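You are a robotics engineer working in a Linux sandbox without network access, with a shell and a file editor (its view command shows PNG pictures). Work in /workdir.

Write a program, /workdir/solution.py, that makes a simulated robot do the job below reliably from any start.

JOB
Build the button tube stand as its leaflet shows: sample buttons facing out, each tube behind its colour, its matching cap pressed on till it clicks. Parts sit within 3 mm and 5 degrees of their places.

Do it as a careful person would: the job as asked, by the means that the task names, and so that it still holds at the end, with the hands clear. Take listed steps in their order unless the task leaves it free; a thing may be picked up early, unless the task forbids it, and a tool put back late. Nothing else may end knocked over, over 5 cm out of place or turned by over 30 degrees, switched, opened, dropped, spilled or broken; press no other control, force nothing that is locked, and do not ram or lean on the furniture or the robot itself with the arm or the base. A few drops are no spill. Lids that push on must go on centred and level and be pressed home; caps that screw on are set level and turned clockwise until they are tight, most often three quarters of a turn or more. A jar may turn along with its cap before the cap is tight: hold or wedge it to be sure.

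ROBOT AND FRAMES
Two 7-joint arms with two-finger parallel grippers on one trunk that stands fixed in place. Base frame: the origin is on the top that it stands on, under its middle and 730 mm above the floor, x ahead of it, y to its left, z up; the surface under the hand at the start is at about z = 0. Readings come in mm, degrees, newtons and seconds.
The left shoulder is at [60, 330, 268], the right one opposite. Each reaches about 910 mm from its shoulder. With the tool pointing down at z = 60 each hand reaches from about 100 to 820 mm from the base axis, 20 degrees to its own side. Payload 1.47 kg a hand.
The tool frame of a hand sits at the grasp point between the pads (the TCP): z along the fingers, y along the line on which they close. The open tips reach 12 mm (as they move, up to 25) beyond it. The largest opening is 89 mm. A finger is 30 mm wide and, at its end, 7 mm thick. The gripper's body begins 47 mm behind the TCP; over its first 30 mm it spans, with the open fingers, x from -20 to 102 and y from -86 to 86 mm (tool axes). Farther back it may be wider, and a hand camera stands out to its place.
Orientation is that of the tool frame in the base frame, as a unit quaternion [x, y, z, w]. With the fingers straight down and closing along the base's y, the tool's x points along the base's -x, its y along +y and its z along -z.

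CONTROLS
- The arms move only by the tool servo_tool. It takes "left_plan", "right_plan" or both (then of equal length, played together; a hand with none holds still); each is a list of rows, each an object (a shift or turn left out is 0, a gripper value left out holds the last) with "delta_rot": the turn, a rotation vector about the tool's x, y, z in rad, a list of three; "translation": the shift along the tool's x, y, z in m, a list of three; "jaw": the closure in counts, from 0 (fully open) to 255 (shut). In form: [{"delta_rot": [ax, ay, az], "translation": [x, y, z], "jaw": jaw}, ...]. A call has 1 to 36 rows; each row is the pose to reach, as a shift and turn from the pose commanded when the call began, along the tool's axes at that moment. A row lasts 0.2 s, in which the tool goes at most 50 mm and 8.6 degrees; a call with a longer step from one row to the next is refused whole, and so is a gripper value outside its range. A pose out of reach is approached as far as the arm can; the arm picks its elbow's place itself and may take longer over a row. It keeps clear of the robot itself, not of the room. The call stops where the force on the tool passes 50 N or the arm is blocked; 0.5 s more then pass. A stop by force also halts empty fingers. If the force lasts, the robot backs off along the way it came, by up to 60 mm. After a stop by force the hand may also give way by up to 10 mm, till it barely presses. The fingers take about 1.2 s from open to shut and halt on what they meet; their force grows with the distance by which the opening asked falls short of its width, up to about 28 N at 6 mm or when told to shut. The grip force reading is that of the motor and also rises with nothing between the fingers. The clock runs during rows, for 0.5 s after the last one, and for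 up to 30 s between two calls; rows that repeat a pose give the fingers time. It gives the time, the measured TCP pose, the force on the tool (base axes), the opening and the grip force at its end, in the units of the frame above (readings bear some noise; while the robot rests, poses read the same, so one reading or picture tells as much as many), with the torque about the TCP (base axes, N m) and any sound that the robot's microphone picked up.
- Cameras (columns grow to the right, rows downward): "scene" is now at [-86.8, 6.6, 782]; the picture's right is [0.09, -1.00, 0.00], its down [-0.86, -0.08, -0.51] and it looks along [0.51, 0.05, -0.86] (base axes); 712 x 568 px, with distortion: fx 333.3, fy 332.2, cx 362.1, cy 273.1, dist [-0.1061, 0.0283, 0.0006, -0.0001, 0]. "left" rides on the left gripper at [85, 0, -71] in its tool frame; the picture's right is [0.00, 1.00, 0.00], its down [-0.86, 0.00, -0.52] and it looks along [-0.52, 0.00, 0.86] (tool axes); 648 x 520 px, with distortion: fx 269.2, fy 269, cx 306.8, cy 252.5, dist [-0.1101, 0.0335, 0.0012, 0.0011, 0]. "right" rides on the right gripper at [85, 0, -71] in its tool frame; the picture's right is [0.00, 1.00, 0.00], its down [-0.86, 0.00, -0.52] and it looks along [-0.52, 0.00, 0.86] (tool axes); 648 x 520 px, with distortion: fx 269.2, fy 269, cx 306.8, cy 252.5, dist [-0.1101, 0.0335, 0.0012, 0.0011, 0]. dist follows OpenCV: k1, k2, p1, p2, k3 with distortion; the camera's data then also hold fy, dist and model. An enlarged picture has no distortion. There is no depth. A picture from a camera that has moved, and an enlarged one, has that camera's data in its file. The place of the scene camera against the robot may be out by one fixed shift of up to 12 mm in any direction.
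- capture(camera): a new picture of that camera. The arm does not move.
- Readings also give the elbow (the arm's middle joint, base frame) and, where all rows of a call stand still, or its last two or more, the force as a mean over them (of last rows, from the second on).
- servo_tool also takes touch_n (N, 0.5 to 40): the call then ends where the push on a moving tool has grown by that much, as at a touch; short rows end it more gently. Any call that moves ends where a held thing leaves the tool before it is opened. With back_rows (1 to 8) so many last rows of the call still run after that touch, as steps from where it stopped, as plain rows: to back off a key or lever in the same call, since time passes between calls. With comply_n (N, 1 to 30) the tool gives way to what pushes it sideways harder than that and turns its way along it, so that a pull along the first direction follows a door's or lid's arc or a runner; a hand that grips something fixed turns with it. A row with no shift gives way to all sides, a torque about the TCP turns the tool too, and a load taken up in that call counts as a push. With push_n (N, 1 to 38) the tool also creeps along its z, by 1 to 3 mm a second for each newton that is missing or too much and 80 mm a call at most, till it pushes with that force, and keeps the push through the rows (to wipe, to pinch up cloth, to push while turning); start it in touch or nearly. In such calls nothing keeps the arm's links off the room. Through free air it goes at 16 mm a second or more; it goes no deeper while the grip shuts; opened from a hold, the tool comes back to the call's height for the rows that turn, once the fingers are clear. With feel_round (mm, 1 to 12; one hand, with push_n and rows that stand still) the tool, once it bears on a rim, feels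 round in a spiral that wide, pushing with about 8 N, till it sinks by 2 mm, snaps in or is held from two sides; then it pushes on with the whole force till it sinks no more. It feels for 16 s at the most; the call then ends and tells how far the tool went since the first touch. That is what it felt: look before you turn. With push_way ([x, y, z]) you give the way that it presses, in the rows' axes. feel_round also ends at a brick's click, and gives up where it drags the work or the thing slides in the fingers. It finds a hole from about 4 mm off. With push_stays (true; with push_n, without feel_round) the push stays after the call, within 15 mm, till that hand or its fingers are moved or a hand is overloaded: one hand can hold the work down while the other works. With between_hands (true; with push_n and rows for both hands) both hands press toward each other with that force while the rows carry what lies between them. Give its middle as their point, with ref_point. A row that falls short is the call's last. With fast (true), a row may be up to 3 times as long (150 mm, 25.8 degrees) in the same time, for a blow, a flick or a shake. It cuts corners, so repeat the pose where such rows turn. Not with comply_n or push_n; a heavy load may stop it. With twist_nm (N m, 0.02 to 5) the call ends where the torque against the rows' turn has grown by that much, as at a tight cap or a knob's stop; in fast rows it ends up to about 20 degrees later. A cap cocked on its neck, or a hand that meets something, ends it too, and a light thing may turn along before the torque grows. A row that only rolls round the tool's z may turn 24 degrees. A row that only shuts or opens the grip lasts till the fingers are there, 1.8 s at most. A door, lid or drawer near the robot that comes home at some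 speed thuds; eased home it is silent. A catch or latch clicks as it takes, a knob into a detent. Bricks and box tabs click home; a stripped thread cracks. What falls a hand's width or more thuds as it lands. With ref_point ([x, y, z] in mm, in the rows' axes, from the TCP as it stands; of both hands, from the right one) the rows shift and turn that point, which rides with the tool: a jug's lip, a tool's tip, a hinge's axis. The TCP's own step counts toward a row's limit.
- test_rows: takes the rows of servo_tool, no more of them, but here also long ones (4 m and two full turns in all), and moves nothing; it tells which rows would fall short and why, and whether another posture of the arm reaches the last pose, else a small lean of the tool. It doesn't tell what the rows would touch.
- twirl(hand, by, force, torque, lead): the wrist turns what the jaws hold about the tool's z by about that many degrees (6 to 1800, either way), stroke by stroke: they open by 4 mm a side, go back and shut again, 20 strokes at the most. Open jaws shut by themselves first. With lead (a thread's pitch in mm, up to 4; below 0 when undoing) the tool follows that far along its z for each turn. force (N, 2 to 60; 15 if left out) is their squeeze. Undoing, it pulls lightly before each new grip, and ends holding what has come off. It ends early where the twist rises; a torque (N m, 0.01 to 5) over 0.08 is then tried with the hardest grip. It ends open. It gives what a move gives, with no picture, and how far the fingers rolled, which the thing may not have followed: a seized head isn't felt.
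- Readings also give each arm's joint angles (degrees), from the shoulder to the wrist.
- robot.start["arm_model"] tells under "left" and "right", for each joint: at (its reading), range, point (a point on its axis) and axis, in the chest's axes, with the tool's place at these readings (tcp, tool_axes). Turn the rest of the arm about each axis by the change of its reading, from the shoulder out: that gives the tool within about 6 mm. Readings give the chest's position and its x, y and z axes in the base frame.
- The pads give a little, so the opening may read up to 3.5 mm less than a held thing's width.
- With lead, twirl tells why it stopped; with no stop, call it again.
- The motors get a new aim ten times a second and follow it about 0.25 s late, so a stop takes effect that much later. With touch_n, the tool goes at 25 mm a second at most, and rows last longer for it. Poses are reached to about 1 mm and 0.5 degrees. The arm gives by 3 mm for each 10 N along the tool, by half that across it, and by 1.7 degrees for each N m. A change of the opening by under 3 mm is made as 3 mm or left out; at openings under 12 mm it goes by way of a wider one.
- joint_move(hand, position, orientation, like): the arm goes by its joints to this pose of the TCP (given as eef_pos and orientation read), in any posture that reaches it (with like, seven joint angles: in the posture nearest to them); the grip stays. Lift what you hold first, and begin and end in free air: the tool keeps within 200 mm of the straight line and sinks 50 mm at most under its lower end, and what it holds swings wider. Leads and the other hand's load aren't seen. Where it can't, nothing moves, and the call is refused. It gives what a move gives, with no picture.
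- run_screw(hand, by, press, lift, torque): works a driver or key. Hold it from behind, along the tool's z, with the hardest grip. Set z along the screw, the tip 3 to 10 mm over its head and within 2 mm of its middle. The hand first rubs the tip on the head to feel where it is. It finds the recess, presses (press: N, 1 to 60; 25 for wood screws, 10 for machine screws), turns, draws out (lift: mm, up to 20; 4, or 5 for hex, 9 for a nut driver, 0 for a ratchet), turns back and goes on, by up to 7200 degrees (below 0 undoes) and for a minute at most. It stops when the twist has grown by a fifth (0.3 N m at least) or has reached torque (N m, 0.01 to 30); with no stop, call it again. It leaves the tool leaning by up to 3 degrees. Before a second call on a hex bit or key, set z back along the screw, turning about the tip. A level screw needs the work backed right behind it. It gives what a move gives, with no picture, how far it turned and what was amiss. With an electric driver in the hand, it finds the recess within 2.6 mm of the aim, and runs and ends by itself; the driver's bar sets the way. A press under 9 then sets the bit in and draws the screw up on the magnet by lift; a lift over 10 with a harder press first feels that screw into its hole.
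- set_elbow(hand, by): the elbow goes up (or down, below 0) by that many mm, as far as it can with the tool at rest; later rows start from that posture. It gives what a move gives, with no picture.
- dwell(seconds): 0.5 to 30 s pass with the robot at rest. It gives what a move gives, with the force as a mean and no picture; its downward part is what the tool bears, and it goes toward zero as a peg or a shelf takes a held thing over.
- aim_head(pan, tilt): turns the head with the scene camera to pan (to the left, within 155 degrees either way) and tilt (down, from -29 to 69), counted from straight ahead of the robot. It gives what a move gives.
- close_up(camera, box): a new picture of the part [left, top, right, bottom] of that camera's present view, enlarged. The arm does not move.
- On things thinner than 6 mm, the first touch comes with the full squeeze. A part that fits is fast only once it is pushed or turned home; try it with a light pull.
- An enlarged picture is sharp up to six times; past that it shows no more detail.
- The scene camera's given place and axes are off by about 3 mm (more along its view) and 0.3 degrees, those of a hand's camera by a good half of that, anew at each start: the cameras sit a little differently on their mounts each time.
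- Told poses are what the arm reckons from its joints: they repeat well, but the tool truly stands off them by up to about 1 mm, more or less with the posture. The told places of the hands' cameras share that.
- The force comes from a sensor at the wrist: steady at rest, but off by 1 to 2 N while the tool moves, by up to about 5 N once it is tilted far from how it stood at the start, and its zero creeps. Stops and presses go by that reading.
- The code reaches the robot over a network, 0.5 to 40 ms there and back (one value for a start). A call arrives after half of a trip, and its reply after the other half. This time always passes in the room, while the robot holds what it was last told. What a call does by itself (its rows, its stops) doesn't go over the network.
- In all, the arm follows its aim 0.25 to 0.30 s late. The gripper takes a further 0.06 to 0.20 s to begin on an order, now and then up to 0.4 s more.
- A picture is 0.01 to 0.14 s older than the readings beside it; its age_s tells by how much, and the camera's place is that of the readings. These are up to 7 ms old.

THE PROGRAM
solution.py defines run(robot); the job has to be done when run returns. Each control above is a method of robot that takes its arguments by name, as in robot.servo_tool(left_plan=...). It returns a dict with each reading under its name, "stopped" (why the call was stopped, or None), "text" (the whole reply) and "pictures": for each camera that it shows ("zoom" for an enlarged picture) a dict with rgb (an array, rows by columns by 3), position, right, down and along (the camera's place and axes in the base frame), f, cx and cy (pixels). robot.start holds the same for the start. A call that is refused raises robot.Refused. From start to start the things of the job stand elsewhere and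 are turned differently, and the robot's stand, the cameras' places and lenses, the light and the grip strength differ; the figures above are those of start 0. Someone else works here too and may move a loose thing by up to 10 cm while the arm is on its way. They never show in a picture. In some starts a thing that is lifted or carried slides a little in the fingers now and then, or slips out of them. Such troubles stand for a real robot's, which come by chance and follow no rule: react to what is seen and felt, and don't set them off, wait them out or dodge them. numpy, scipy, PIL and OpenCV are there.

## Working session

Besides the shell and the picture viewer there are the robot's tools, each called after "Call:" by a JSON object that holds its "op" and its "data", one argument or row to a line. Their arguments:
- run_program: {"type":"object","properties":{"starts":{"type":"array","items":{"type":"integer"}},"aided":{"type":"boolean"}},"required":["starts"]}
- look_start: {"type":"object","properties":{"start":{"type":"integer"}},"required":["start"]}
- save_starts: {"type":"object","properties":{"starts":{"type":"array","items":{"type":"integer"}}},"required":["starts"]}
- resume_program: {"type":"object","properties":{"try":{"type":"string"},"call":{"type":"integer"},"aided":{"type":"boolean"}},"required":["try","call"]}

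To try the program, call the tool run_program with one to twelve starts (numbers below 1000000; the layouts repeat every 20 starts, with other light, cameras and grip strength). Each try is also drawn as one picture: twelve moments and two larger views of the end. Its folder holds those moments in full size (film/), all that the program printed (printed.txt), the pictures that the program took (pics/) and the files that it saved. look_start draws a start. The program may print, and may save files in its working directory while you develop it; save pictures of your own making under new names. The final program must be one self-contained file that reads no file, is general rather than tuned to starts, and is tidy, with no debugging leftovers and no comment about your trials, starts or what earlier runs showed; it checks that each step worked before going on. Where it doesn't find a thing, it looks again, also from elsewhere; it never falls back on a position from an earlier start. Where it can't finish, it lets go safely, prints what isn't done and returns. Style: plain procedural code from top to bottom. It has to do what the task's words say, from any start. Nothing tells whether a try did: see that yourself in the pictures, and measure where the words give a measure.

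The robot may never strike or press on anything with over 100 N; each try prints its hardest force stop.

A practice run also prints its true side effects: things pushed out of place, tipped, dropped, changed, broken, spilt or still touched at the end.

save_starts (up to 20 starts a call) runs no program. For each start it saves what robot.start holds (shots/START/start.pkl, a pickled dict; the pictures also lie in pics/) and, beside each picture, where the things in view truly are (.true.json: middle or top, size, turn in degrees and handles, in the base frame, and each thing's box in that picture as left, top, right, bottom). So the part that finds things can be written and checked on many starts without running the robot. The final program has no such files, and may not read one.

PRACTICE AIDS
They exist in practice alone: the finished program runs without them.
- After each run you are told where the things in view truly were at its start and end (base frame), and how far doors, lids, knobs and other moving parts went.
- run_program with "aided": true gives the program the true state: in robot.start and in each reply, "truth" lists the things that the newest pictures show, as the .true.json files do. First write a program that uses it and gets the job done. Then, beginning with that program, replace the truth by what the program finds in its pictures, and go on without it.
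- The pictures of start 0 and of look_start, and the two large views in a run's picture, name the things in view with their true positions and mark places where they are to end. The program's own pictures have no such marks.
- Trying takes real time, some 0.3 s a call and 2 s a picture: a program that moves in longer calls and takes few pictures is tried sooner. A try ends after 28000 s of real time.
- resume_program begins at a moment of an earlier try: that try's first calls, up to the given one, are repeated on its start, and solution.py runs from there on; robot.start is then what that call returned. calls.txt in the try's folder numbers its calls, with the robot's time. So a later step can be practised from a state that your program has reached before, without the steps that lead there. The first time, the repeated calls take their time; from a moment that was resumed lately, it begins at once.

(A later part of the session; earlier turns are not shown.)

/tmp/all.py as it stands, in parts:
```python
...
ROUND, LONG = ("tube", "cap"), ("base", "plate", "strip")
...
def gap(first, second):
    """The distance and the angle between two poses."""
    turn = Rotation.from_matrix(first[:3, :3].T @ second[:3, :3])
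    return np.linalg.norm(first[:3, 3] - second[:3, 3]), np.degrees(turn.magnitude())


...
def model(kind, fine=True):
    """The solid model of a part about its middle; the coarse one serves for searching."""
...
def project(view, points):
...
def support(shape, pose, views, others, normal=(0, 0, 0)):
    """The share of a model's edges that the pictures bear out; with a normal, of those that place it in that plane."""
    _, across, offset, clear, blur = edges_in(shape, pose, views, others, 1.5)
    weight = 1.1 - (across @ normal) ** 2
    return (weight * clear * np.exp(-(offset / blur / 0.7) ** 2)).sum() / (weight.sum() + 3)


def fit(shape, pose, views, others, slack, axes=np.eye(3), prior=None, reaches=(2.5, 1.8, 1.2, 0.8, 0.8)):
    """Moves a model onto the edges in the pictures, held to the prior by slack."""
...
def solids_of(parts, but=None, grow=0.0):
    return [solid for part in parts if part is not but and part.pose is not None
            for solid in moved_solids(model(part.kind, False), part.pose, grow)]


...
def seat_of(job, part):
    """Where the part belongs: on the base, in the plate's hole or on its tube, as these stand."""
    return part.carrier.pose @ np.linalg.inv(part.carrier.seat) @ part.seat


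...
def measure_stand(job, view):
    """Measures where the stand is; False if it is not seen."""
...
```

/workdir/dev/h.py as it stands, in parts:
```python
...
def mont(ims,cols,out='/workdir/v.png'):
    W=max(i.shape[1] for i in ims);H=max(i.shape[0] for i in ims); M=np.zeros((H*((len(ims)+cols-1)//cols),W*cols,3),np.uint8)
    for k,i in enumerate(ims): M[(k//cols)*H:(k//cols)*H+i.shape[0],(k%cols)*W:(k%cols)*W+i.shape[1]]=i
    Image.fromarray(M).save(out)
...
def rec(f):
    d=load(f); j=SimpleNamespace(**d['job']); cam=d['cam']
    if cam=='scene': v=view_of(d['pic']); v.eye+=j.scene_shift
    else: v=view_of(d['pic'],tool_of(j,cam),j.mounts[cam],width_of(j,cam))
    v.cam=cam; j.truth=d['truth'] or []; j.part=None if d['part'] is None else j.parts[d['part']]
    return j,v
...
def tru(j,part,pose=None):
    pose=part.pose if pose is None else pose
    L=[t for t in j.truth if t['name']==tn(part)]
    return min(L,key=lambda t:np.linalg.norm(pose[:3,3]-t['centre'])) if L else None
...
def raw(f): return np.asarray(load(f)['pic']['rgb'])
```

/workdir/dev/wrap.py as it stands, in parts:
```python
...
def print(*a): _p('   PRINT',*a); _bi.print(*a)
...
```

```bash
cd /workdir && cat src/p6_pick.py
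```

```text
# ---------------------------------------------------------------- choosing a grip

def obstacles(job, part):
    return np.vstack([carry_points(other.pose, outside(other.kind)) for other in job.parts if other is not part])


def hand_points(tool, opening):
    return carry_points(tool, block_model(hand_blocks(opening), 8).edges[:, 0])


def clearance(tool, opening, points):
    """How far the hand stays from the points, on its way in along its fingers too."""
    local = (points - tool[:3, 3]) @ tool[:3, :3]
    x, y, z = local[:, 0], np.abs(local[:, 1]), local[:, 2]
    gaps = [np.maximum(0, [np.maximum(xs[0] - x, x - xs[1]), y - ys[1], z - zs[1]]) for xs, ys, zs in hand_blocks(opening)]
    return np.linalg.norm(gaps, axis=1).min(initial=100)


def top_grips(kind):
    """The grips in which a part can be set into the stand, each with the tool's pose in the part's frame."""
    handling = HANDLING[kind]
    return [SimpleNamespace(pose=pose_at(handling.point, downward(heading)), width=handling.width,
                            opening=handling.opening) for heading in handling.headings]


def side_grips(kind):
    """Grips for a part that has fallen over; fingers and camera leave its top free for the other hand."""
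    if kind in LONG:
        frames = [pose_at((0, y, 0), spin("y", angle)) for y in (-75, -105) for angle in (90, -90)]
    else:
        frames = [pose_at((0, 0, z), spin("x", 90)) for z in ((-14, -26) if kind == "tube" else (-14,))]
        frames += [pose_at((0, 0, -6), spin("x", 180))] * (kind == "cap")
    grips = []
    for frame, turn in product(frames, range(0, 360, 15 if kind in ROUND else 180 if kind in LONG else 90)):
        frame = pose_at(rotation=spin("z", turn)) @ frame
        width, _, thickness = np.ptp(outside(kind) @ frame[:3, :3], axis=0)
        depth = tip_reach(width) + (0.5 - thickness / 2 if thickness < 40 else 8)
        grips.append(SimpleNamespace(pose=frame @ pose_at((0, 0, depth), downward(90)), width=width, opening=width + 14))
    return grips


def best_grip(job, part, grips):
    """The grip that is clearest of the neighbours, the mat and the leaflet behind the kit, or None."""
    points = obstacles(job, part)
    points = points[np.linalg.norm(points - part.pose[:3, 3], axis=1) < 300]
    leaflet = [(job.back + 0.58 * z, part.pose[1, 3] + y, z) for y in range(-150, 151, 15) for z in range(0, 261, 13)]
    floor = min(MAT, carry_points(part.pose, outside(part.kind))[:, 2].min()) + 0.5
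    ranked = []
    for grip in grips:
        tool = part.pose @ grip.pose
        if lean(tool, -1) > 55:
            continue
        back = max(0, floor - hand_points(tool, grip.width)[:, 2].min()) / -tool[2, 2]
        grip.pose = grip.pose @ pose_at((0, 0, -back))
        tool = part.pose @ grip.pose
        merit = min(clearance(tool, grip.opening, points), 10) + min(clearance(tool, grip.opening, np.array(leaflet)), 10) / 3
        merit -= np.clip(abs(heading_of(tool) - 180) - 90, 0, 32) / 4 + abs(heading_of(tool) - 90) / 100
        merit -= lean(tool, -1) / 10 + back / 2
        merit -= 6 * sum(gap(tool, other)[0] < 10 and gap(tool, other)[1] < 25 for other in part.failed_grips)
        if back < 10:
            ranked.append((merit, grip))
    return max(ranked, key=lambda entry: entry[0])[1] if ranked else None


# ---------------------------------------------------------------- taking and carrying a part

def close_on(job, hand, part, grip):
    """Goes in from the hover and shuts the fingers on a part; True if they hold something of its width."""
    move(job, hand, part.pose @ grip.pose, touch_n=6)
    short = (np.linalg.inv(part.pose @ grip.pose) @ tool_of(job, hand))[2, 3]
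    if short > -4:
        set_jaws(job, hand, 0)
        if abs(width_of(job, hand) - grip.width) < 3.5:
            held = np.linalg.inv(grip.pose @ pose_at((0, 0, short)))
            job.hold = SimpleNamespace(hand=hand, part=part, pose=held, width=grip.width, origin=part.pose)
            return True
        set_jaws(job, hand, grip.opening)
    move(job, hand, part.pose @ grip.pose @ pose_at((0, 0, -HOVER)))
    return False


def let_go(job, hold):
    if job.hold is hold:
        job.hold = None
    set_jaws(job, hold.hand, 15 if hold.width < 11 else hold.width + 14)
    move(job, hold.hand, job.aims[hold.hand] @ pose_at((0, 0, -HOVER - 10)), 20)


def pick(job, part, hand, grip):
    """Looks at the part once more from close by and grips it; True if it is in the hand."""
    hover = grip.pose @ pose_at((0, 0, -HOVER))
    if travel(job, hand, part.pose @ hover, grip.opening):
        pose = track(part, job.parts, [look(job, hand)])
        if pose is not None and gap(pose, part.pose)[0] < 10:
            part.pose = pose
            move(job, hand, pose @ hover)
            if close_on(job, hand, part, grip):
                return True
    part.failed_grips.append(part.pose @ grip.pose)
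    return False


def still_held(job):
    """Keeps the held part's pose up to date, and notes when it has slipped out."""
    hold = job.hold
    hold.part.pose = tool_of(job, hold.hand) @ hold.pose
    if "left the tool" in (job.now["stopped"] or ""):
        command(job, "dwell", seconds=1)
    if abs(width_of(job, hold.hand) - hold.width) > 3.5:
        print("The", hold.part.name, "slipped out")
        let_go(job, hold)
    return job.hold is not None


def carry(job, pose, mover=move, **options):
    """Takes the held part to that pose; True if it got there and is still held."""
    arrived = mover(job, job.hold.hand, pose @ np.linalg.inv(job.hold.pose), **options)
    return still_held(job) and arrived


def carrying_height(job, part, start, end):
    """The height at which the part passes over all that stands near the way between two poses."""
    points = obstacles(job, part)
    start, way = start[:2, 3], (end - start)[:2, 3]
    along = np.clip((points[:, :2] - start) @ way / (way @ way + 1), 0, 1)
    near = np.linalg.norm(points[:, :2] - start - along[:, None] * way, axis=1) < max(SIZES[part.kind][:2]) / 2 + 25
    below = -(outside(part.kind) @ part.pose[2, :3]).min()
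    return np.max(points[near, 2], initial=MAT + 22) + 17 + max(below, SIZES[part.kind][2] / 2)


def in_free_air(job, rotation):
    """A pose high over the middle of the table, in reach of both hands."""
    return pose_at((job.back - 150, middle_of(job)[1] / 2, 260), rotation)


def turn_in_free_air(job, rotation):
    part = job.hold.part
    aloft = in_free_air(job, part.pose[:3, :3])
    return (carry(job, at_height(part.pose, aloft[2, 3]), step=30) and carry(job, aloft, step=30)
            and carry(job, in_free_air(job, rotation), swing))


def convey(job, stops, least=0):
    """Lifts the held part and takes it, over all that is in the way, to above these poses in turn."""
    part = job.hold.part
    if gap(part.pose, stops[0])[1] > 100 or lean(job.aims[job.hold.hand], -1) > 30:
        if not turn_in_free_air(job, stops[0][:3, :3]):
            return False
    height = max(least, *(carrying_height(job, part, *leg) for leg in zip([part.pose] + stops, stops)))
    return (carry(job, at_height(part.pose, height), step=20)
            and all(carry(job, at_height(stop, height), step=30) for stop in stops))


def measure_hold(job, view):
    """Measures how the part sits between the fingers, which centre it but may let it slide down."""
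    shape, axes = model(job.hold.part.kind), view.tool[:3, :3]
    ranked = []
    for aside, down in product((0, -3, 3), (0, 3, 6, 9, 12, 15)):
        start = shifted(view.tool @ job.hold.pose, axes @ (aside, 0, down))
        pose = fit(shape, start, [view], [], [1.2, 0.1, 1 if down else 0.3, 0.05, 0.2, 0.05], axes)
        ranked.append((support(shape, pose, [view], [], axes[:, 1]) - 0.3 * bool(down) - 0.2 * bool(aside), pose))
    job.hold.part.pose = max(ranked, key=lambda entry: entry[0])[1]
    job.hold.pose = np.linalg.inv(view.tool) @ job.hold.part.pose


def hand_over(job):
    """Passes the held part to the other hand, which takes it by its top; True if that hand has it."""
    first, part = job.hold, job.hold.part
    taker, side, top = OTHER[first.hand], SIDE[first.hand], first.pose[:3, 2]
    tilt = np.degrees(np.arccos(np.clip(-top[2], -1, 1))) / 2
    tools = [spin("x", -side * tilt) @ downward(heading) for heading in (180, 90, 270, 0)]
    tool = max(tools, key=lambda tool: round(-side * (tool @ top)[1], 1))
    if not turn_in_free_air(job, tool @ first.pose[:3, :3]):
        return False
    measure_hold(job, look(job, first.hand))
    giver = hand_points(job.aims[first.hand], first.width + 14)
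    grip = max(top_grips(part.kind), key=lambda grip: min(clearance(part.pose @ grip.pose, grip.opening, giver), 12)
               + (part.pose @ grip.pose)[:3, 0] @ (1, 0, 0.5))
    hover = part.pose @ grip.pose @ pose_at((0, 0, -HOVER))
    swing(job, taker, shifted(hover, (0, -side * 90, 20)))
    if not (move(job, taker, hover, opening=grip.opening) and settle(job, taker, hover) and still_held(job)):
        return False
    look(job, taker)
    if not close_on(job, taker, part, grip):
        return False
    job.hold.origin = part.home
    let_go(job, first)
    look(job, first.hand)
    move(job, first.hand, shifted(job.aims[first.hand], (0, side * 90, 20)))
    park(job, first.hand)
    return still_held(job)


def take(job, part):
    """Gets a part into a hand, in a grip in which it can be set in."""
    seat = seat_of(job, part)
    grip = best_grip(job, part, top_grips(part.kind))
    if grip:
        return pick(job, part, hand_for(part.pose, seat), grip)
    grip = best_grip(job, part, side_grips(part.kind))
    giver = min(SIDE, key=lambda hand: max(strain(hand, part.pose), strain(OTHER[hand], seat)))
    return bool(grip) and pick(job, part, giver, grip) and hand_over(job)


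def put_back(job):
    """Sets the held part down, by touch, where it came from."""
    part, origin = job.hold.part, job.hold.origin
    park(job, OTHER[job.hold.hand])
    convey(job, [origin])
    if job.hold:
        carry(job, at_height(part.pose, origin[2, 3] - 15), step=20, touch_n=5)
    if job.hold:
        let_go(job, job.hold)
```

```bash
cd /workdir && cat src/p7_place.py src/p8_run.py; cat dev/wrap.py dev/drop.py dev/xA.py dev/xB.py
```

```text
# ---------------------------------------------------------------- setting a part in

def seat_of(job, part):
    """Where the part belongs: on the base, in the plate's hole or on its tube, as these stand."""
    return part.carrier.pose @ np.linalg.inv(part.carrier.seat) @ part.seat


def seats_of(job, part):
    """The part's seat in all the turns that its shape allows."""
    turns = range(0, 360, 2 if part.kind in ROUND else 360 if part.kind == "strip" else 180)
    return [seat_of(job, part) @ pose_at(rotation=spin("z", turn)) for turn in turns]


def turned_seat(job, part):
    """The held part's seat, turned so that the hand has an easy heading and its camera sees the seat."""
    wanted = np.clip(heading_of(job.aims[job.hold.hand]), 100, 260)
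    if part.kind in ROUND:
        wanted = (heading_of(job.base.pose) + 90) % 180
    return min(seats_of(job, part), key=lambda seat: abs(heading_of(seat @ np.linalg.inv(job.hold.pose)) - wanted))


def bring(job, part):
    """Takes the held part beside its seat, over the free mat as far as may be."""
    seat, axes = turned_seat(job, part), job.base.pose[:3, :3]
    beside = shifted(seat, axes @ (*HANDLING[part.kind].aside, 0))
    stops = [shifted(beside, axes @ (62, 0, 0))] * (part.kind in ROUND) + [beside]
    return convey(job, stops, seat[2, 3] + HANDLING[part.kind].depth + 8)


def measure_stand(job, view):
    """Measures where the stand is; False if it is not seen."""
    frame = job.plate if job.plate.seated else job.base
    pose = track(frame, job.parts, [view], 1.5)
    if pose is not None:
        set_pose(job, frame, pose)
    return pose is not None


def feel_round(job, width):
    hand = job.hold.hand
    play(job, hand, [{}] * 2, job.aims[hand], push_n=8, feel_round=width)
    return still_held(job)


def lower_into(job, part, seat):
    """Lowers the held part by touch; on a rim it pushes harder, then feels round. True if its seat has it."""
    def height():
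        return part.pose[2, 3] - seat[2, 3]

    for feels_left in (2, 1, 0):
        for force in (5, 12):
            if job.hold and height() > HOME[part.kind]:
                carry(job, at_height(job.aims[job.hold.hand] @ job.hold.pose, seat[2, 3] - 3), step=20, touch_n=force)
        before = height()
        if not (job.hold and feels_left and before > HOME[part.kind] and feel_round(job, 4) and height() < before - 2):
            break
    return job.hold is not None and height() < HANDLING[part.kind].depth - 4


def hook_in_strip(job, strip, seat):
    """Dips one corner of the strip into the groove, slides it to the groove's end and levels the strip."""
    end = np.sign(job.hold.pose[0, 1])
    corner = pose_at((0, 140 * end, -22))

    def strip_at(side, along, up, pitch):
        return seat @ corner @ pose_at((side, along * end, up), spin("x", -pitch * end)) @ np.linalg.inv(corner)

    if not carry(job, strip_at(0, -3.5, 22, 3), settle, step=15):
        return False
    if not carry(job, strip_at(0, -3.5, 6, 3), step=20, touch_n=4) and not (job.hold and feel_round(job, 3)):
        return False
    side = (np.linalg.inv(seat) @ strip.pose)[0, 3]
    for pose, force in ((strip_at(side, 1.3, 4, 3), 6), (strip_at(side, 0.5, 2, 0), 8)):
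        if job.hold:
            carry(job, pose, touch_n=force)
    return job.hold is not None


def press_held_cap(job):
    """Presses the held cap till it clicks, and takes the load off again."""
    hand = job.hold.hand
    if "snap" not in job.heard:
        move(job, hand, shifted(job.aims[hand], (0, 0, -13)), 20, touch_n=22)
    if job.now[hand + "_wrist_force"][2] > 6:
        move(job, hand, shifted(job.aims[hand], (0, 0, 3)))


def press_cap(job, cap):
    """Unless it has clicked, presses a cap that lies on its tube with the shut fingers; True if it has clicked."""
    if "snap" not in job.heard:
        above = pose_at((*seat_of(job, cap)[:2, 3], TRAVEL), downward(90))
        hand = hand_for(above)
        if travel(job, hand, above, 0):
            move(job, hand, at_height(above, seat_of(job, cap)[2, 3] + 20), 20, touch_n=32)
            move(job, hand, above, 20)
    return "snap" in job.heard


def set_in(job, part):
    """Sets the held part into its seat and lets go of it; True if it is felt and seen, or heard, to be home."""
    hand = job.hold.hand
    for _ in range(2):
        if not (job.hold and bring(job, part)):
            return False
        view = look(job, hand)
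        measure_hold(job, view)
        if not measure_stand(job, view):
            return False
        if part.kind == "cap":
            tube = part.carrier
            tube.pose = fit(model("tube"), seat_of(job, tube), [view], solids_of(job.parts, tube), [1, 1, 0, 0, 0, 0])
        seat, job.heard = turned_seat(job, part), ""
        ready = carry(job, at_height(seat, part.pose[2, 3]), settle)
        if ready and (part.kind != "strip" or hook_in_strip(job, part, seat)) and lower_into(job, part, seat):
            break
    else:
        return False
    if part.kind == "cap":
        press_held_cap(job)
        let_go(job, job.hold)
        return press_cap(job, part)
    let_go(job, job.hold)
    view = look(job, hand)
    return (part.pose[2, 3] - seat[2, 3] < HOME[part.kind] and measure_stand(job, view)
            and support(model(part.kind), seat_of(job, part), [view], solids_of(job.parts, part)) > SEEN[part.kind])


# ---------------------------------------------------------------- the job

def new_part(name, kind, colour, seat, carrier):
    """A part with its seat in the base's frame, and the part that carries it there."""
    return SimpleNamespace(name=name, kind=kind, colour=colour, seat=pose_at(seat), carrier=carrier,
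                           pose=None, home=None, seated=carrier is None, failed_grips=[])


def new_job(robot):
    """The parts in the leaflet's order, and what is known of the robot."""
    base = new_part("base", "base", "brown", (0, 0, 0), None)
    ends = [new_part("end piece", "end", "brown", (12, y, 35), base) for y in (153, -153)]
    plate = new_part("holed plate", "plate", "brown", (12, 0, 57), base)
    strip = new_part("sample strip", "strip", "white", (-34, 0, 20), base)
    tubes = [new_part(colour + " tube", "tube", colour, (12, 0, 43), plate) for colour in COLOURS]
    caps = [new_part(tube.colour + " cap", "cap", tube.colour, (12, 0, 86), tube) for tube in tubes]
    job = SimpleNamespace(robot=robot, now=robot.start, heard="", hold=None, parked=set(), scene_shift=np.zeros(3), back=WORK_AREA[1, 0],
                          base=base, ends=ends, plate=plate, strip=strip, parts=[base, *ends, plate, strip, *tubes, *caps])
    job.aims = {hand: tool_of(job, hand) for hand in SIDE}
    job.mounts = {hand: camera_mount(robot.start["pictures"][hand], job.aims[hand], width_of(job, hand)) for hand in SIDE}
    return job


def found_in_seat(job, part):
    distance, angle = min((gap(part.pose, seat) for seat in seats_of(job, part)), key=lambda both: both[1])
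    if part.kind == "cap":
        return distance < 7 and angle < 15 and press_cap(job, part)
    return distance < 2.5 and angle < (1 if part.kind in LONG else 4)


def build_in(job, part):
    """Takes a part and sets it in; after a mishap, finds the stand and the part anew and tries again."""
    job.heard = ""
    for _ in range(6):
        if take(job, part) and set_in(job, part):
            return True
        if job.hold:
            put_back(job)
        stand_found = measure_stand(job, look_down(job, middle_of(job) - (60, 0, 0), 220)) or relocate(job, job.base)
        if not (stand_found and relocate(job, part)):
            return False
        if found_in_seat(job, part):
            return True
    return False


def run(robot):
    job = new_job(robot)
    try:
        if survey(job):
            for part in job.parts[1:]:
                if not build_in(job, part):
                    break
                part.pose, part.seated = seat_of(job, part), True
    except robot.Refused as refusal:
        print("The robot refused a call:", refusal)
        if job.hold:
            put_back(job)
    for hand in SIDE:
        park(job, hand)
    missing = [part.name for part in job.parts if not part.seated]
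    print("Not done: " + ", ".join(missing) if missing else "The stand is built.")

# ======== dev wrapper
import warnings as _w; _w.simplefilter('ignore')
import pickle as _pk, builtins as _bi, time as _tm, traceback as _tb
np.set_printoptions(precision=2,suppress=True,linewidth=220)
_log=open('log.txt','w'); _D={'n':0,'T':{},'job':None,'tag':''}
def _p(*a): _bi.print(*a,file=_log,flush=True)
def _e(p): return Rotation.from_matrix(p[:3,:3]).as_euler('xyz',degrees=True)
def _tn(part): return {'base':'tube stand base','plate':'holed plate','strip':'sample strip','end':'end piece','tube':part.colour+' button tube','cap':part.colour+' tube cap'}[part.kind]
def _truth(part,pose=None):
    pose=part.pose if pose is None else pose
    L=[t for t in _D.get('truth',[]) if t['name']==_tn(part)]
    if not L or pose is None: return None
    return min(L,key=lambda t:np.linalg.norm(pose[:3,3]-t['centre']))
def _err(part,pose=None):
    pose=part.pose if pose is None else pose
    t=_truth(part,pose)
    if t is None: return 'no truth'
    c=carry_points(pose,(-2,0,0)) if part.kind=='strip' else pose[:3,3]
    return f"err {c-t['centre']} yaw {(_e(pose)[2]-t['yaw'])%180-90 if part.kind not in ROUND else 0:.2f} tilt {lean(pose):.1f}/{t['tilt']}"
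_command=command
def command(job,control,**a):
    _D['job']=job
    if job.now['clock']>_D.get('cap',800): raise SystemError('time cap')
    try: r=_command(job,control,**a)
    except Exception as x: _p('   REFUSED',control,str(x)[:300]); raise
    _D['calls']=_D.get('calls',0)+1
    if 'truth' in r and control in('capture','close_up'): _D['truth']=r['truth']
    if control in('capture','close_up'):
        _D['n']+=1; pic=dict(list(r['pictures'].values())[0]); cam=a['camera']
        who=[f.name for f in _tb.extract_stack()][-8:-1]; who=(['x']+[w for w in who if w not in('look','overview','look_down','g','run','take','look_over','<listcomp>')])[-1]
        st={k:v for k,v in vars(job).items() if k not in('robot','scene','now')}
        st['now']={k:v for k,v in job.now.items() if k not in('pictures','text','truth','arm_model')}
        name=f"{_D['n']:03d}_{_D['tag']}_{who}_{cam}"
        _pk.dump({'pic':pic,'cam':cam,'job':st,'truth':r.get('truth'),'part':_D.get('index')},open(name+'.pkl','wb')); _p('   pic',_D['calls'],name)
    elif 'left_eef_pos' in r:
        hs=[h for h in SIDE if h+'_plan' in a or a.get('hand')==h]
        for h in hs:
            t=tool_of(job,h); o={k:v for k,v in a.items() if k in('touch_n','feel_round','push_n')}
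            _p(f"  {_D['calls']} {h[0]} {r['clock']} {control[:5]} at {t[:3,3]} hd {heading_of(t):.1f} ln {lean(t,-1):.1f} F {r[h+'_wrist_force']} w {width_of(job,h)} J {np.round(r[h+'_joint angles']).astype(int)}",o or '',(r['stopped'] or '')[:70],r.get('heard',''))
    return r
def _wrap(name,after):
    f=globals()[name]
    def g(*a,**k):
        r=f(*a,**k)
        try: after(r,*a,**k)
        except Exception: _p('LOGERR',_tb.format_exc())
        return r
    globals()[name]=g
_wrap('search',lambda r,part,*a,**k:_p('   search',part.name,f'merit {r[1]:.2f}',None if r[0] is None else (r[0][:3,3],_e(r[0])),_err(part,r[0])))
_wrap('track',lambda r,part,parts,views,*a,**k:_p('   track',part.name,*(('!! None',) if r is None else (f'sup {support(model(part.kind),r,views,solids_of(parts,part)):.2f} moved',(r-part.pose)[:3,3],_err(part,r)))))
_wrap('measure_hold',lambda r,job,v:_p('   hold',job.hold.part.name,job.hold.pose[:3,3],_err(job.hold.part)))
_wrap('read_samples',lambda r,job:_p('   samples',r,'shift',job.scene_shift,job.mounts))
for _n in('take','set_in','relocate','lower_into','pick','found_in_seat'): _wrap(_n,lambda r,job,part,*a,_n=_n:None if r and _n not in('relocate','found_in_seat') else _p('   !!',_n,part.name,r))
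_wrap('hand_over',lambda r,job:_p('   !! hand_over',r))
_wrap('set_in',lambda r,job,part,*a:_p('   check',part.name,r,_err(part,seat_of(job,part))))
_wrap('feel_round',lambda r,job,w:_p('   RIM',_D['tag']))
def print(*a): _p('   PRINT',*a); _bi.print(*a)
_build_in=build_in
def build_in(job,part):
    _D['tag']=part.name.replace(' ','_'); _D['index']=[p is part for p in job.parts].index(True); _p('==',part.name)
    return _build_in(job,part)
_run=run
def run(robot):
    try: _run(robot)
    except Exception: _p('CRASH',_tb.format_exc()); _bi.print('CRASH',_tb.format_exc()[-300:]); return
    _D['tag']='final'; job=_D['job']; command(job,'close_up',camera='scene',box=[float(v) for v in np.r_[project(job.scene,job.base.pose[:3,3])-[110,80],project(job.scene,job.base.pose[:3,3])+[110,50]]])

# ======== drop experiments
_rng=None
_play=play
def play(job,hand,rows,goal,**o):
    global _rng
    if _rng is None: _rng=np.random.default_rng(int(abs(job.robot.start['left_eef_pos'][0]*977+job.mounts['left'][0]*1e4)))
    st=[f.name for f in _tb.extract_stack()]
    if job.hold and 'bring' in st and _D['index'] in _D['drops']:
        if _D.get('plan') is None: _D['plan']=_rng.uniform(*_D.get('range',(1,12)))
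        last=np.linalg.norm((goal@job.hold.pose-seat_of(job,job.hold.part))[:2,3])<np.hypot(*HANDLING[job.hold.part.kind].aside)+3
        if _D['plan']<len(rows) or last:
            k=int(_D['plan']) if _D['plan']<len(rows) else int(_rng.integers(len(rows)))
            rows=rows[:k+3]; rows[k]['jaw']=jaw_counts(job.hold.width+16); _D['drops'].remove(_D['index']); _D['plan']=None
            _p('   !! DROP',job.hold.part.name,'row',k); _play(job,hand,rows,goal,**o); command(job,'dwell',seconds=1); return
        _D['plan']-=len(rows)
    _play(job,hand,rows,goal,**o)
_b2=build_in
def build_in(job,part):
    i=[p is part for p in job.parts].index(True)
    if i>_D['until']: return False
    if i in _D.get('skip',()): part.pose0=part.pose; return True
    return _b2(job,part)
def run(robot):
    try:
        job=new_job(robot); survey(job)
        for i,part in enumerate(job.parts):
            if i==0 or i in _D.get('skip',()) or i>_D['until'] or not part.carrier.seated: continue
            if build_in(job,part): part.pose,part.seated=seat_of(job,part),True
            else: _bi.print('FAILED',part.name)
        for hand in SIDE: park(job,hand)
    except Exception: _p('CRASH',_tb.format_exc()); _bi.print('CRASH',_tb.format_exc()[-200:])
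def print(*a): _p('   PRINT',*a)
_D.update(drops=[1,2,3,4],until=4,cap=900)
_D.update(drops=[4,5,6,7,8,9,10,11],until=11,cap=1500,range=(1,18))
```

```bash
cd /workdir && cat dev/h.py dev/lg.py dev/t23.py; ls runs; ls runs/018_start20 | head -80
```

```text
import pickle,glob,sys,time,json,os,re
src=''.join(open(f).read() for f in sorted(glob.glob('/workdir/src/p*.py')))
exec(compile(src,'/tmp/all.py','exec')); open('/tmp/all.py','w').write(src)
from PIL import Image
np.set_printoptions(precision=2,suppress=True,linewidth=200)
def load(f): return pickle.load(open(f,'rb'))
def start(s): return load(f'/workdir/shots/{s}/start.pkl')
def tool_in(st,h): return pose_at(st[h+'_eef_pos'],Rotation.from_quat(st[h+'_orientation']).as_matrix())
def draw(view,items,scale=1,box=None):
    im=np.clip(view.rgb,0,255).astype(np.uint8); im=cv2.resize(im,None,fx=scale,fy=scale,interpolation=cv2.INTER_CUBIC)
    for shape,pose,*o in items:
        P,a,off,w,_=edge_offsets(shape,pose,view,(o[0] if o else []),1.0)
        for u in (project(view,P)+.5)*scale-.5: cv2.circle(im,tuple(int(v) for v in np.rint(u*8)),8,(0,255,0),-1,cv2.LINE_AA,3)
    if box is not None: im=im[box[1]*scale:box[3]*scale,box[0]*scale:box[2]*scale]
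    return im
def mont(ims,cols,out='/workdir/v.png'):
    W=max(i.shape[1] for i in ims);H=max(i.shape[0] for i in ims); M=np.zeros((H*((len(ims)+cols-1)//cols),W*cols,3),np.uint8)
    for k,i in enumerate(ims): M[(k//cols)*H:(k//cols)*H+i.shape[0],(k%cols)*W:(k%cols)*W+i.shape[1]]=i
    Image.fromarray(M).save(out)
def eul(p): return Rotation.from_matrix(p[:3,:3]).as_euler('xyz',degrees=True)
def finger_mount(v,opening):
    v.hand=[]
    sh=block_model(hand_blocks(opening)[:1],1.5)
    P,w,a,b,o=np.moveaxis(sh.edges,1,0); e=CAMERA_PLACE-P
    keep=(((a*e).sum(1)>0)!=((b*e).sum(1)>0))&(P[:,2]>-4); sh.edges=sh.edges[keep]
    p=fit(sh,v.tool,[v],[],[3,3,3,0,0,0],v.tool[:3,:3],reaches=(5,4,3,2,1.2,.8))
    return CAMERA_PLACE-(p[:3,3]-v.tool[:3,3])@v.tool[:3,:3]
_m={}
BIAS=np.array([.7,0,-1.3])
def mounts(s):
    if s not in _m:
        st=start(s); _m[s]={h:finger_mount(view_of(st['pictures'][h],tool_in(st,h),opening=st[h+'_gripper_width']),st[h+'_gripper_width'])+BIAS for h in SIDE}
    return _m[s]
def snum(f): return int(re.search(r'start(\d+)',f)[1])
def pview(f,cal=True):
    p=load(f)
    if p['cam']=='scene': v=view_of(p)
    else: v=view_of(p,pose_at(p['tcp'],p['R']),mounts(snum(f))[p['cam']] if cal else CAMERA_PLACE,p['width'])
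    v.truth=p.get('truth'); v.cam=p['cam']; v.width=p.get('width'); return v
def tpose(t): return pose_at(t['centre'],spin('z',t['yaw']+90))
def files(k,runs='01[12]'): return sorted(glob.glob(f'/workdir/runs/{runs}_start*/*{k}*.pkl'))
def rec(f):
    d=load(f); j=SimpleNamespace(**d['job']); cam=d['cam']
    if cam=='scene': v=view_of(d['pic']); v.eye+=j.scene_shift
    else: v=view_of(d['pic'],tool_of(j,cam),j.mounts[cam],width_of(j,cam))
    v.cam=cam; j.truth=d['truth'] or []; j.part=None if d['part'] is None else j.parts[d['part']]
    return j,v
def tn(part): return {'base':'tube stand base','plate':'holed plate','strip':'sample strip','end':'end piece','tube':part.colour+' button tube','cap':part.colour+' tube cap'}[part.kind]
def tru(j,part,pose=None):
    pose=part.pose if pose is None else pose
    L=[t for t in j.truth if t['name']==tn(part)]
    return min(L,key=lambda t:np.linalg.norm(pose[:3,3]-t['centre'])) if L else None
def G(pat): return sorted(glob.glob('/workdir/runs/'+pat+'.pkl'))
def raw(f): return np.asarray(load(f)['pic']['rgb'])
import sys,re
for d in sys.argv[1:]:
    print('####',d); t=open(d+'/log.txt').read(); 
    for blk in t.split('\n== ')[1:]:
        L=blk.split('\n'); out=[]
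        for l in L[1:]:
            l=re.sub(r'\s+',' ',l.replace('array','')).strip()
            if l.startswith('search'):
                m=re.search(r'merit (\S+) \(\(\[(.*?)\]\).*?(err \[.*?\]|no truth)(?: yaw (\S+) tilt (\S+))?',l)
                if m: out.append(f"S{m[1]}@{[round(float(v)) for v in m[2].split(',')]} e{[round(float(v)) for v in m[3][5:-1].split()] if m[3][0]=='e' else '?'} t{m[5]}".replace(', ',','))
                else: out.append('S-none')
            elif 'DROP' in l: out.append('DROP')
            elif l.startswith('track') and 'None' in l: out.append('notrack:'+l.split()[-3])
            elif l.startswith('!! pick'): out.append('PICKFAIL')
            elif l.startswith('!! hand_over'): out.append('HO:'+l[-5:].strip())
            elif l.startswith('RIM'): out.append('RIM')
            elif l.startswith('!! lower'): out.append('LOWERFAIL')
            elif l.startswith('!! found_in_seat') and 'True' in l: out.append('INSEAT')
            elif l.startswith('check'): out.append('OK' if ' True ' in l else 'x')
            elif 'left the tool' in l: out.append('SLIP')
            elif 'passed its limit' in l or 'blocked' in l or 'REFUSED' in l or 'CRASH' in l: out.append('<<'+l[:5]+l[l.find('stopped'):][:60]+'>>')
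        if out!=['OK']: print(L[0]+':',' '.join(out))
from h import *
def crop(f,half=110,size=390):
    j,v=rec(f); t=tru(j,j.part); c=np.array(t['centre'] if t else j.part.pose[:3,3],float)
    u=project(v,c); r=int(half*v.focal[0]/np.linalg.norm(c-v.eye)); im=raw(f)
    M=np.array([[size/2/r,0,size/2-u[0]*size/2/r],[0,size/2/r,size/2-u[1]*size/2/r]])
    return cv2.warpAffine(im,M,(size,size),flags=cv2.INTER_CUBIC)
if __name__=='__main__':
    ims=[]
    for s in (20,26,27,28):
        F=G(f'018_start{s}/*strip_relocate*')[:3]+G(f'018_start{s}/*strip_build_in*')[:1]
        ims+=[crop(f,170) for f in F]
    mont(ims,4)
002_start0
003_start6
004_start0
005_start0
006_start0
007_start0
008_start0
009_start0
011_start1
011_start10
011_start6
012_start11
012_start12
012_start13
012_start14
012_start15
012_start2
012_start3
012_start4
012_start5
012_start7
012_start8
012_start9
013_start0
014_start16
014_start17
015_start18
015_start19
015_start20
015_start21
015_start22
015_start23
016_start19
016_start20
016_start22
016_start23
016_start24
016_start25
017_start19
017_start23
017_start25
017_start30
018_start20
018_start26
018_start27
018_start28
019_start20
001__find_base_scene.pkl
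002__survey_left.pkl
003__survey_left.pkl
004__survey_right.pkl
005__survey_right.pkl
006__survey_scene.pkl
007__read_samples_scene.pkl
008_end_piece_pick_right.pkl
009_end_piece_set_in_right.pkl
010_end_piece_set_in_right.pkl
011_end_piece_pick_left.pkl
012_end_piece_set_in_left.pkl
013_end_piece_set_in_left.pkl
014_end_piece_build_in_right.pkl
015_end_piece_relocate_left.pkl
016_end_piece_relocate_left.pkl
017_end_piece_relocate_scene.pkl
018_end_piece_pick_right.pkl
019_end_piece_build_in_left.pkl
020_end_piece_relocate_right.pkl
021_end_piece_relocate_right.pkl
022_end_piece_relocate_scene.pkl
023_end_piece_relocate_left.pkl
024_end_piece_relocate_left.pkl
025_end_piece_relocate_right.pkl
026_end_piece_relocate_right.pkl
027_end_piece_relocate_scene.pkl
028_end_piece_pick_left.pkl
029_end_piece_build_in_right.pkl
030_end_piece_relocate_left.pkl
031_end_piece_relocate_right.pkl
032_end_piece_relocate_scene.pkl
033_holed_plate_pick_left.pkl
034_holed_plate_set_in_left.pkl
035_holed_plate_set_in_left.pkl
036_sample_strip_pick_left.pkl
037_sample_strip_build_in_right.pkl
038_sample_strip_relocate_right.pkl
039_sample_strip_relocate_left.pkl
040_sample_strip_relocate_scene.pkl
041_sample_strip_build_in_left.pkl
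042_sample_strip_relocate_right.pkl
043_sample_strip_relocate_left.pkl
044_sample_strip_relocate_scene.pkl
045_sample_strip_build_in_right.pkl
046_sample_strip_relocate_right.pkl
047_sample_strip_relocate_left.pkl
048_sample_strip_relocate_scene.pkl
049_blue_tube_pick_left.pkl
050_blue_tube_build_in_left.pkl
051_blue_tube_relocate_left.pkl
052_blue_tube_relocate_right.pkl
053_blue_tube_relocate_scene.pkl
054_blue_tube_pick_left.pkl
055_blue_tube_hand_over_left.pkl
056_blue_tube_hand_over_right.pkl
057_blue_tube_build_in_right.pkl
058_blue_tube_relocate_left.pkl
059_blue_tube_relocate_right.pkl
060_blue_tube_relocate_scene.pkl
061_blue_tube_pick_left.pkl
062_blue_tube_build_in_left.pkl
063_blue_tube_relocate_left.pkl
064_blue_tube_relocate_right.pkl
065_blue_tube_relocate_scene.pkl
066_purple_tube_pick_left.pkl
067_purple_tube_build_in_left.pkl
068_purple_tube_relocate_left.pkl
069_purple_tube_relocate_left.pkl
070_purple_tube_relocate_scene.pkl
071_purple_tube_pick_left.pkl
072_purple_tube_build_in_right.pkl
073_purple_tube_relocate_left.pkl
074_purple_tube_relocate_left.pkl
075_purple_tube_relocate_scene.pkl
076_purple_tube_pick_left.pkl
077_purple_tube_hand_over_left.pkl
078_purple_tube_hand_over_right.pkl
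079_purple_tube_hand_over_left.pkl
080_purple_tube_set_in_right.pkl
```

View /workdir/start0/pics/000_scene.png

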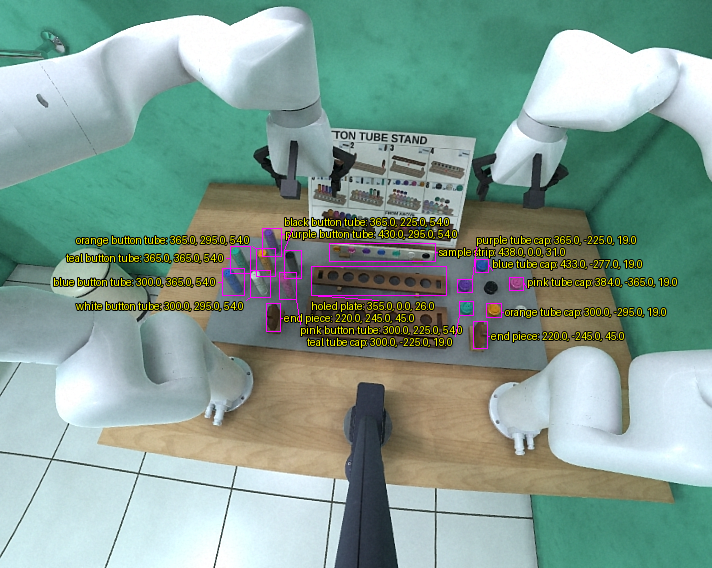

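```bash
cd /workdir/dev && cat > t30.py <<'E'
from h import *
for d in sorted(glob.glob('/workdir/runs/01[78]_start*')):
    for f in sorted(glob.glob(d+'/*set_in*.pkl')):
        j,v=rec(f)
        if j.hold is not None: continue
        part=j.part
        ok=measure_stand(j,v)
        seat=seat_of(j,part); sh=model(part.kind); oth=solids_of(j.parts,part)
        s0=support(sh,seat,[v],oth)
        p=fit(sh,seat,[v],oth,[1,1,0.5,0.5,0.5,0.5] if part.kind not in LONG else [1,1,.5,.2,1,.2],reaches=(1.8,1.2,.8,.8)); s1=support(sh,p,[v],oth)
        t=tru(j,part,seat)
        print(f[14:].ljust(60),ok,f'{s0:.2f} {s1:.2f}',(p-seat)[:3,3],f'{gap(p,seat)[1]:.1f}',None if t is None else (np.array(t['centre'])-seat[:3,3],t['tilt']))
E
python t30.py
```

```text
017_start19/015_end_piece_set_in_right.pkl                   True 0.53 0.95 [ 0.16 -0.5  -0.03] 0.1 (array([-0.75, -0.58, -0.  ]), 0)
017_start23/018_end_piece_set_in_left.pkl                    True 0.84 0.86 [-0.17  0.03  0.04] 0.0 (array([0.07, 0.08, 0.  ]), 0)
017_start23/026_end_piece_set_in_left.pkl                    True 0.77 0.79 [ 0.18 -0.11 -0.03] 0.1 (array([-0.73, -0.39, -0.  ]), 0)
018_start20/010_end_piece_set_in_right.pkl                   True 0.83 0.87 [ 0.08 -0.18  0.01] 0.0 (array([-1.13, -0.06,  0.  ]), 0)
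018_start20/013_end_piece_set_in_left.pkl                    True 0.35 0.88 [ 0.27 -0.73 -0.05] 0.1 (array([ 1.16, -0.94, -0.  ]), 0)
018_start20/035_holed_plate_set_in_left.pkl                  True 0.72 0.84 [-0.28 -0.39  0.1 ] 0.1 (array([-0.28, -0.23,  0.  ]), 0)
018_start20/081_purple_tube_set_in_right.pkl                 True 0.57 0.64 [-0.32 -0.07 -0.02] 0.0 (array([-1.21,  1.52,  0.  ]), 180)
018_start20/100_pink_tube_set_in_right.pkl                   True 0.46 0.59 [ 0.55 -0.25 -0.05] 0.1 (array([0.73, 1.17, 0.  ]), 180)
018_start20/108_orange_tube_set_in_left.pkl                  True 0.55 0.63 [-0.34  0.22  0.04] 0.1 (array([-0.04,  0.23,  0.  ]), 0)
018_start20/124_black_tube_set_in_right.pkl                  True 0.53 0.54 [ 0.18 -0.12 -0.03] 0.0 (array([-0.81,  1.81,  0.  ]), 180)
018_start20/146_teal_tube_set_in_left.pkl                    True 0.57 0.65 [-0.25  0.33  0.09] 0.1 (array([-0.14,  0.14,  0.  ]), 0)
018_start26/010_end_piece_set_in_right.pkl                   True 0.29 0.88 [ 0.16 -0.88 -0.04] 0.1 (array([ 0.53, -2.16, -0.  ]), 0)
018_start26/032_end_piece_set_in_right.pkl                   True 0.62 0.90 [ 0.27 -0.38 -0.05] 0.1 (array([ 0.15, -0.79, -0.  ]), 0)
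018_start26/035_holed_plate_set_in_right.pkl                 True 0.62 0.82 [0.48 0.16 0.11] 0.0 (array([ 0.52, -0.02,  0.  ]), 0)
018_start26/043_sample_strip_set_in_right.pkl                True 0.75 0.78 [0.12 0.17 0.04] 0.1 (array([-1.51, -1.  , -0.  ]), 0)
018_start26/072_purple_tube_set_in_left.pkl                  True 0.55 0.58 [ 0.14 -0.05  0.  ] 0.0 (array([ 1.06,  0.48, -0.  ]), 0)
018_start26/095_orange_tube_set_in_left.pkl                  True 0.55 0.58 [-0.28 -0.04 -0.01] 0.0 (array([ 0.34,  0.35, -0.  ]), 0)
018_start26/106_black_tube_set_in_right.pkl                  True 0.63 0.63 [0.04 0.15 0.01] 0.0 (array([ 0.52, -0.62,  0.  ]), 0)
018_start26/114_white_tube_set_in_right.pkl                  True 0.41 0.70 [-0.67  0.42  0.09] 0.1 (array([-1.37,  0.52,  0.  ]), 0)
018_start26/139_teal_tube_set_in_right.pkl                   True 0.55 0.60 [ 0.27 -0.06 -0.01] 0.0 (array([ 0.4 , -0.75,  0.  ]), 180)
018_start27/010_end_piece_set_in_right.pkl                   True 0.90 0.93 [-0.05  0.11 -0.  ] 0.1 (array([-0.69, -0.15,  0.  ]), 0)
018_start27/013_end_piece_set_in_right.pkl                   True 0.83 0.86 [ 0.16 -0.12 -0.04] 0.1 (array([-0.22, -0.09,  0.  ]), 0)
018_start27/016_holed_plate_set_in_right.pkl                 True 0.55 0.87 [0.56 0.41 0.06] 0.0 (array([0.57, 0.86, 0.  ]), 0)
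018_start27/095_black_tube_set_in_right.pkl                  True 0.63 0.66 [ 0.01 -0.25 -0.04] 0.0 (array([0.51, 0.02, 0.  ]), 0)
018_start27/119_teal_tube_set_in_right.pkl                   True 0.56 0.62 [0.14 0.28 0.05] 0.1 (array([0.52, 1.86, 0.  ]), 180)
018_start28/010_end_piece_set_in_right.pkl                   True 0.86 0.91 [-0.23 -0.09  0.03] 0.0 (array([-0.36, -0.48,  0.  ]), 0)
018_start28/013_end_piece_set_in_left.pkl                    True 0.82 0.86 [ 0.25 -0.08 -0.04] 0.0 (array([0.68, 0.5 , 0.  ]), 0)
018_start28/016_holed_plate_set_in_left.pkl                  True 0.74 0.81 [ 0.11  0.35 -0.05] 0.0 (array([-0.11,  0.65,  0.  ]), 0)
018_start28/040_blue_tube_set_in_right.pkl                   True 0.60 0.59 [ 0.16 -0.08 -0.01] 0.0 (array([0.63, 0.84, 0.  ]), 0)
018_start28/048_purple_tube_set_in_right.pkl                 True 0.63 0.65 [-0.01 -0.11 -0.02] 0.0 (array([-0.07,  1.03,  0.  ]), 0)
018_start28/059_pink_tube_set_in_left.pkl                    True 0.49 0.51 [-0.07 -0.34 -0.05] 0.1 (array([ 0.14, -0.61,  0.  ]), 180)
018_start28/085_black_tube_set_in_left.pkl                   True 0.62 0.67 [-0.02  0.17  0.01] 0.0 (array([ 0.11, -0.19,  0.  ]), 0)
018_start28/093_white_tube_set_in_left.pkl                   True 0.41 0.59 [0.57 0.08 0.  ] 0.1 (array([ 0.56, -0.27,  0.  ]), 0)
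018_start28/127_teal_tube_set_in_right.pkl                   True 0.55 0.56 [-0.06 -0.13 -0.01] 0.0 (array([-0.42, -0.24,  0.  ]), 180)
```

```bash
cd /workdir/dev && cat > t31.py <<'E'
from t23 import *
F=['018_start20/081_purple_tube_set_in_right','018_start20/100_pink_tube_set_in_right','018_start20/124_black_tube_set_in_right','018_start26/139_teal_tube_set_in_right',
'018_start26/072_purple_tube_set_in_left','018_start20/108_orange_tube_set_in_left','018_start26/106_black_tube_set_in_right','018_start20/146_teal_tube_set_in_left']
ims=[]
for f in F:
    j,v=rec('/workdir/runs/'+f+'.pkl'); t=tru(j,j.part); c=np.array(t['centre'],float)+(0,0,35)
    u=project(v,c); r=int(35*v.focal[0]/np.linalg.norm(c-v.eye)); im=raw('/workdir/runs/'+f+'.pkl'); size=380
    M=np.array([[size/2/r,0,size/2-u[0]*size/2/r],[0,size/2/r,size/2-u[1]*size/2/r]])
    ims.append(cv2.warpAffine(im,M,(size,size),flags=cv2.INTER_CUBIC))
mont(ims,4)
E
python t31.py
```

```text
(no output)
```

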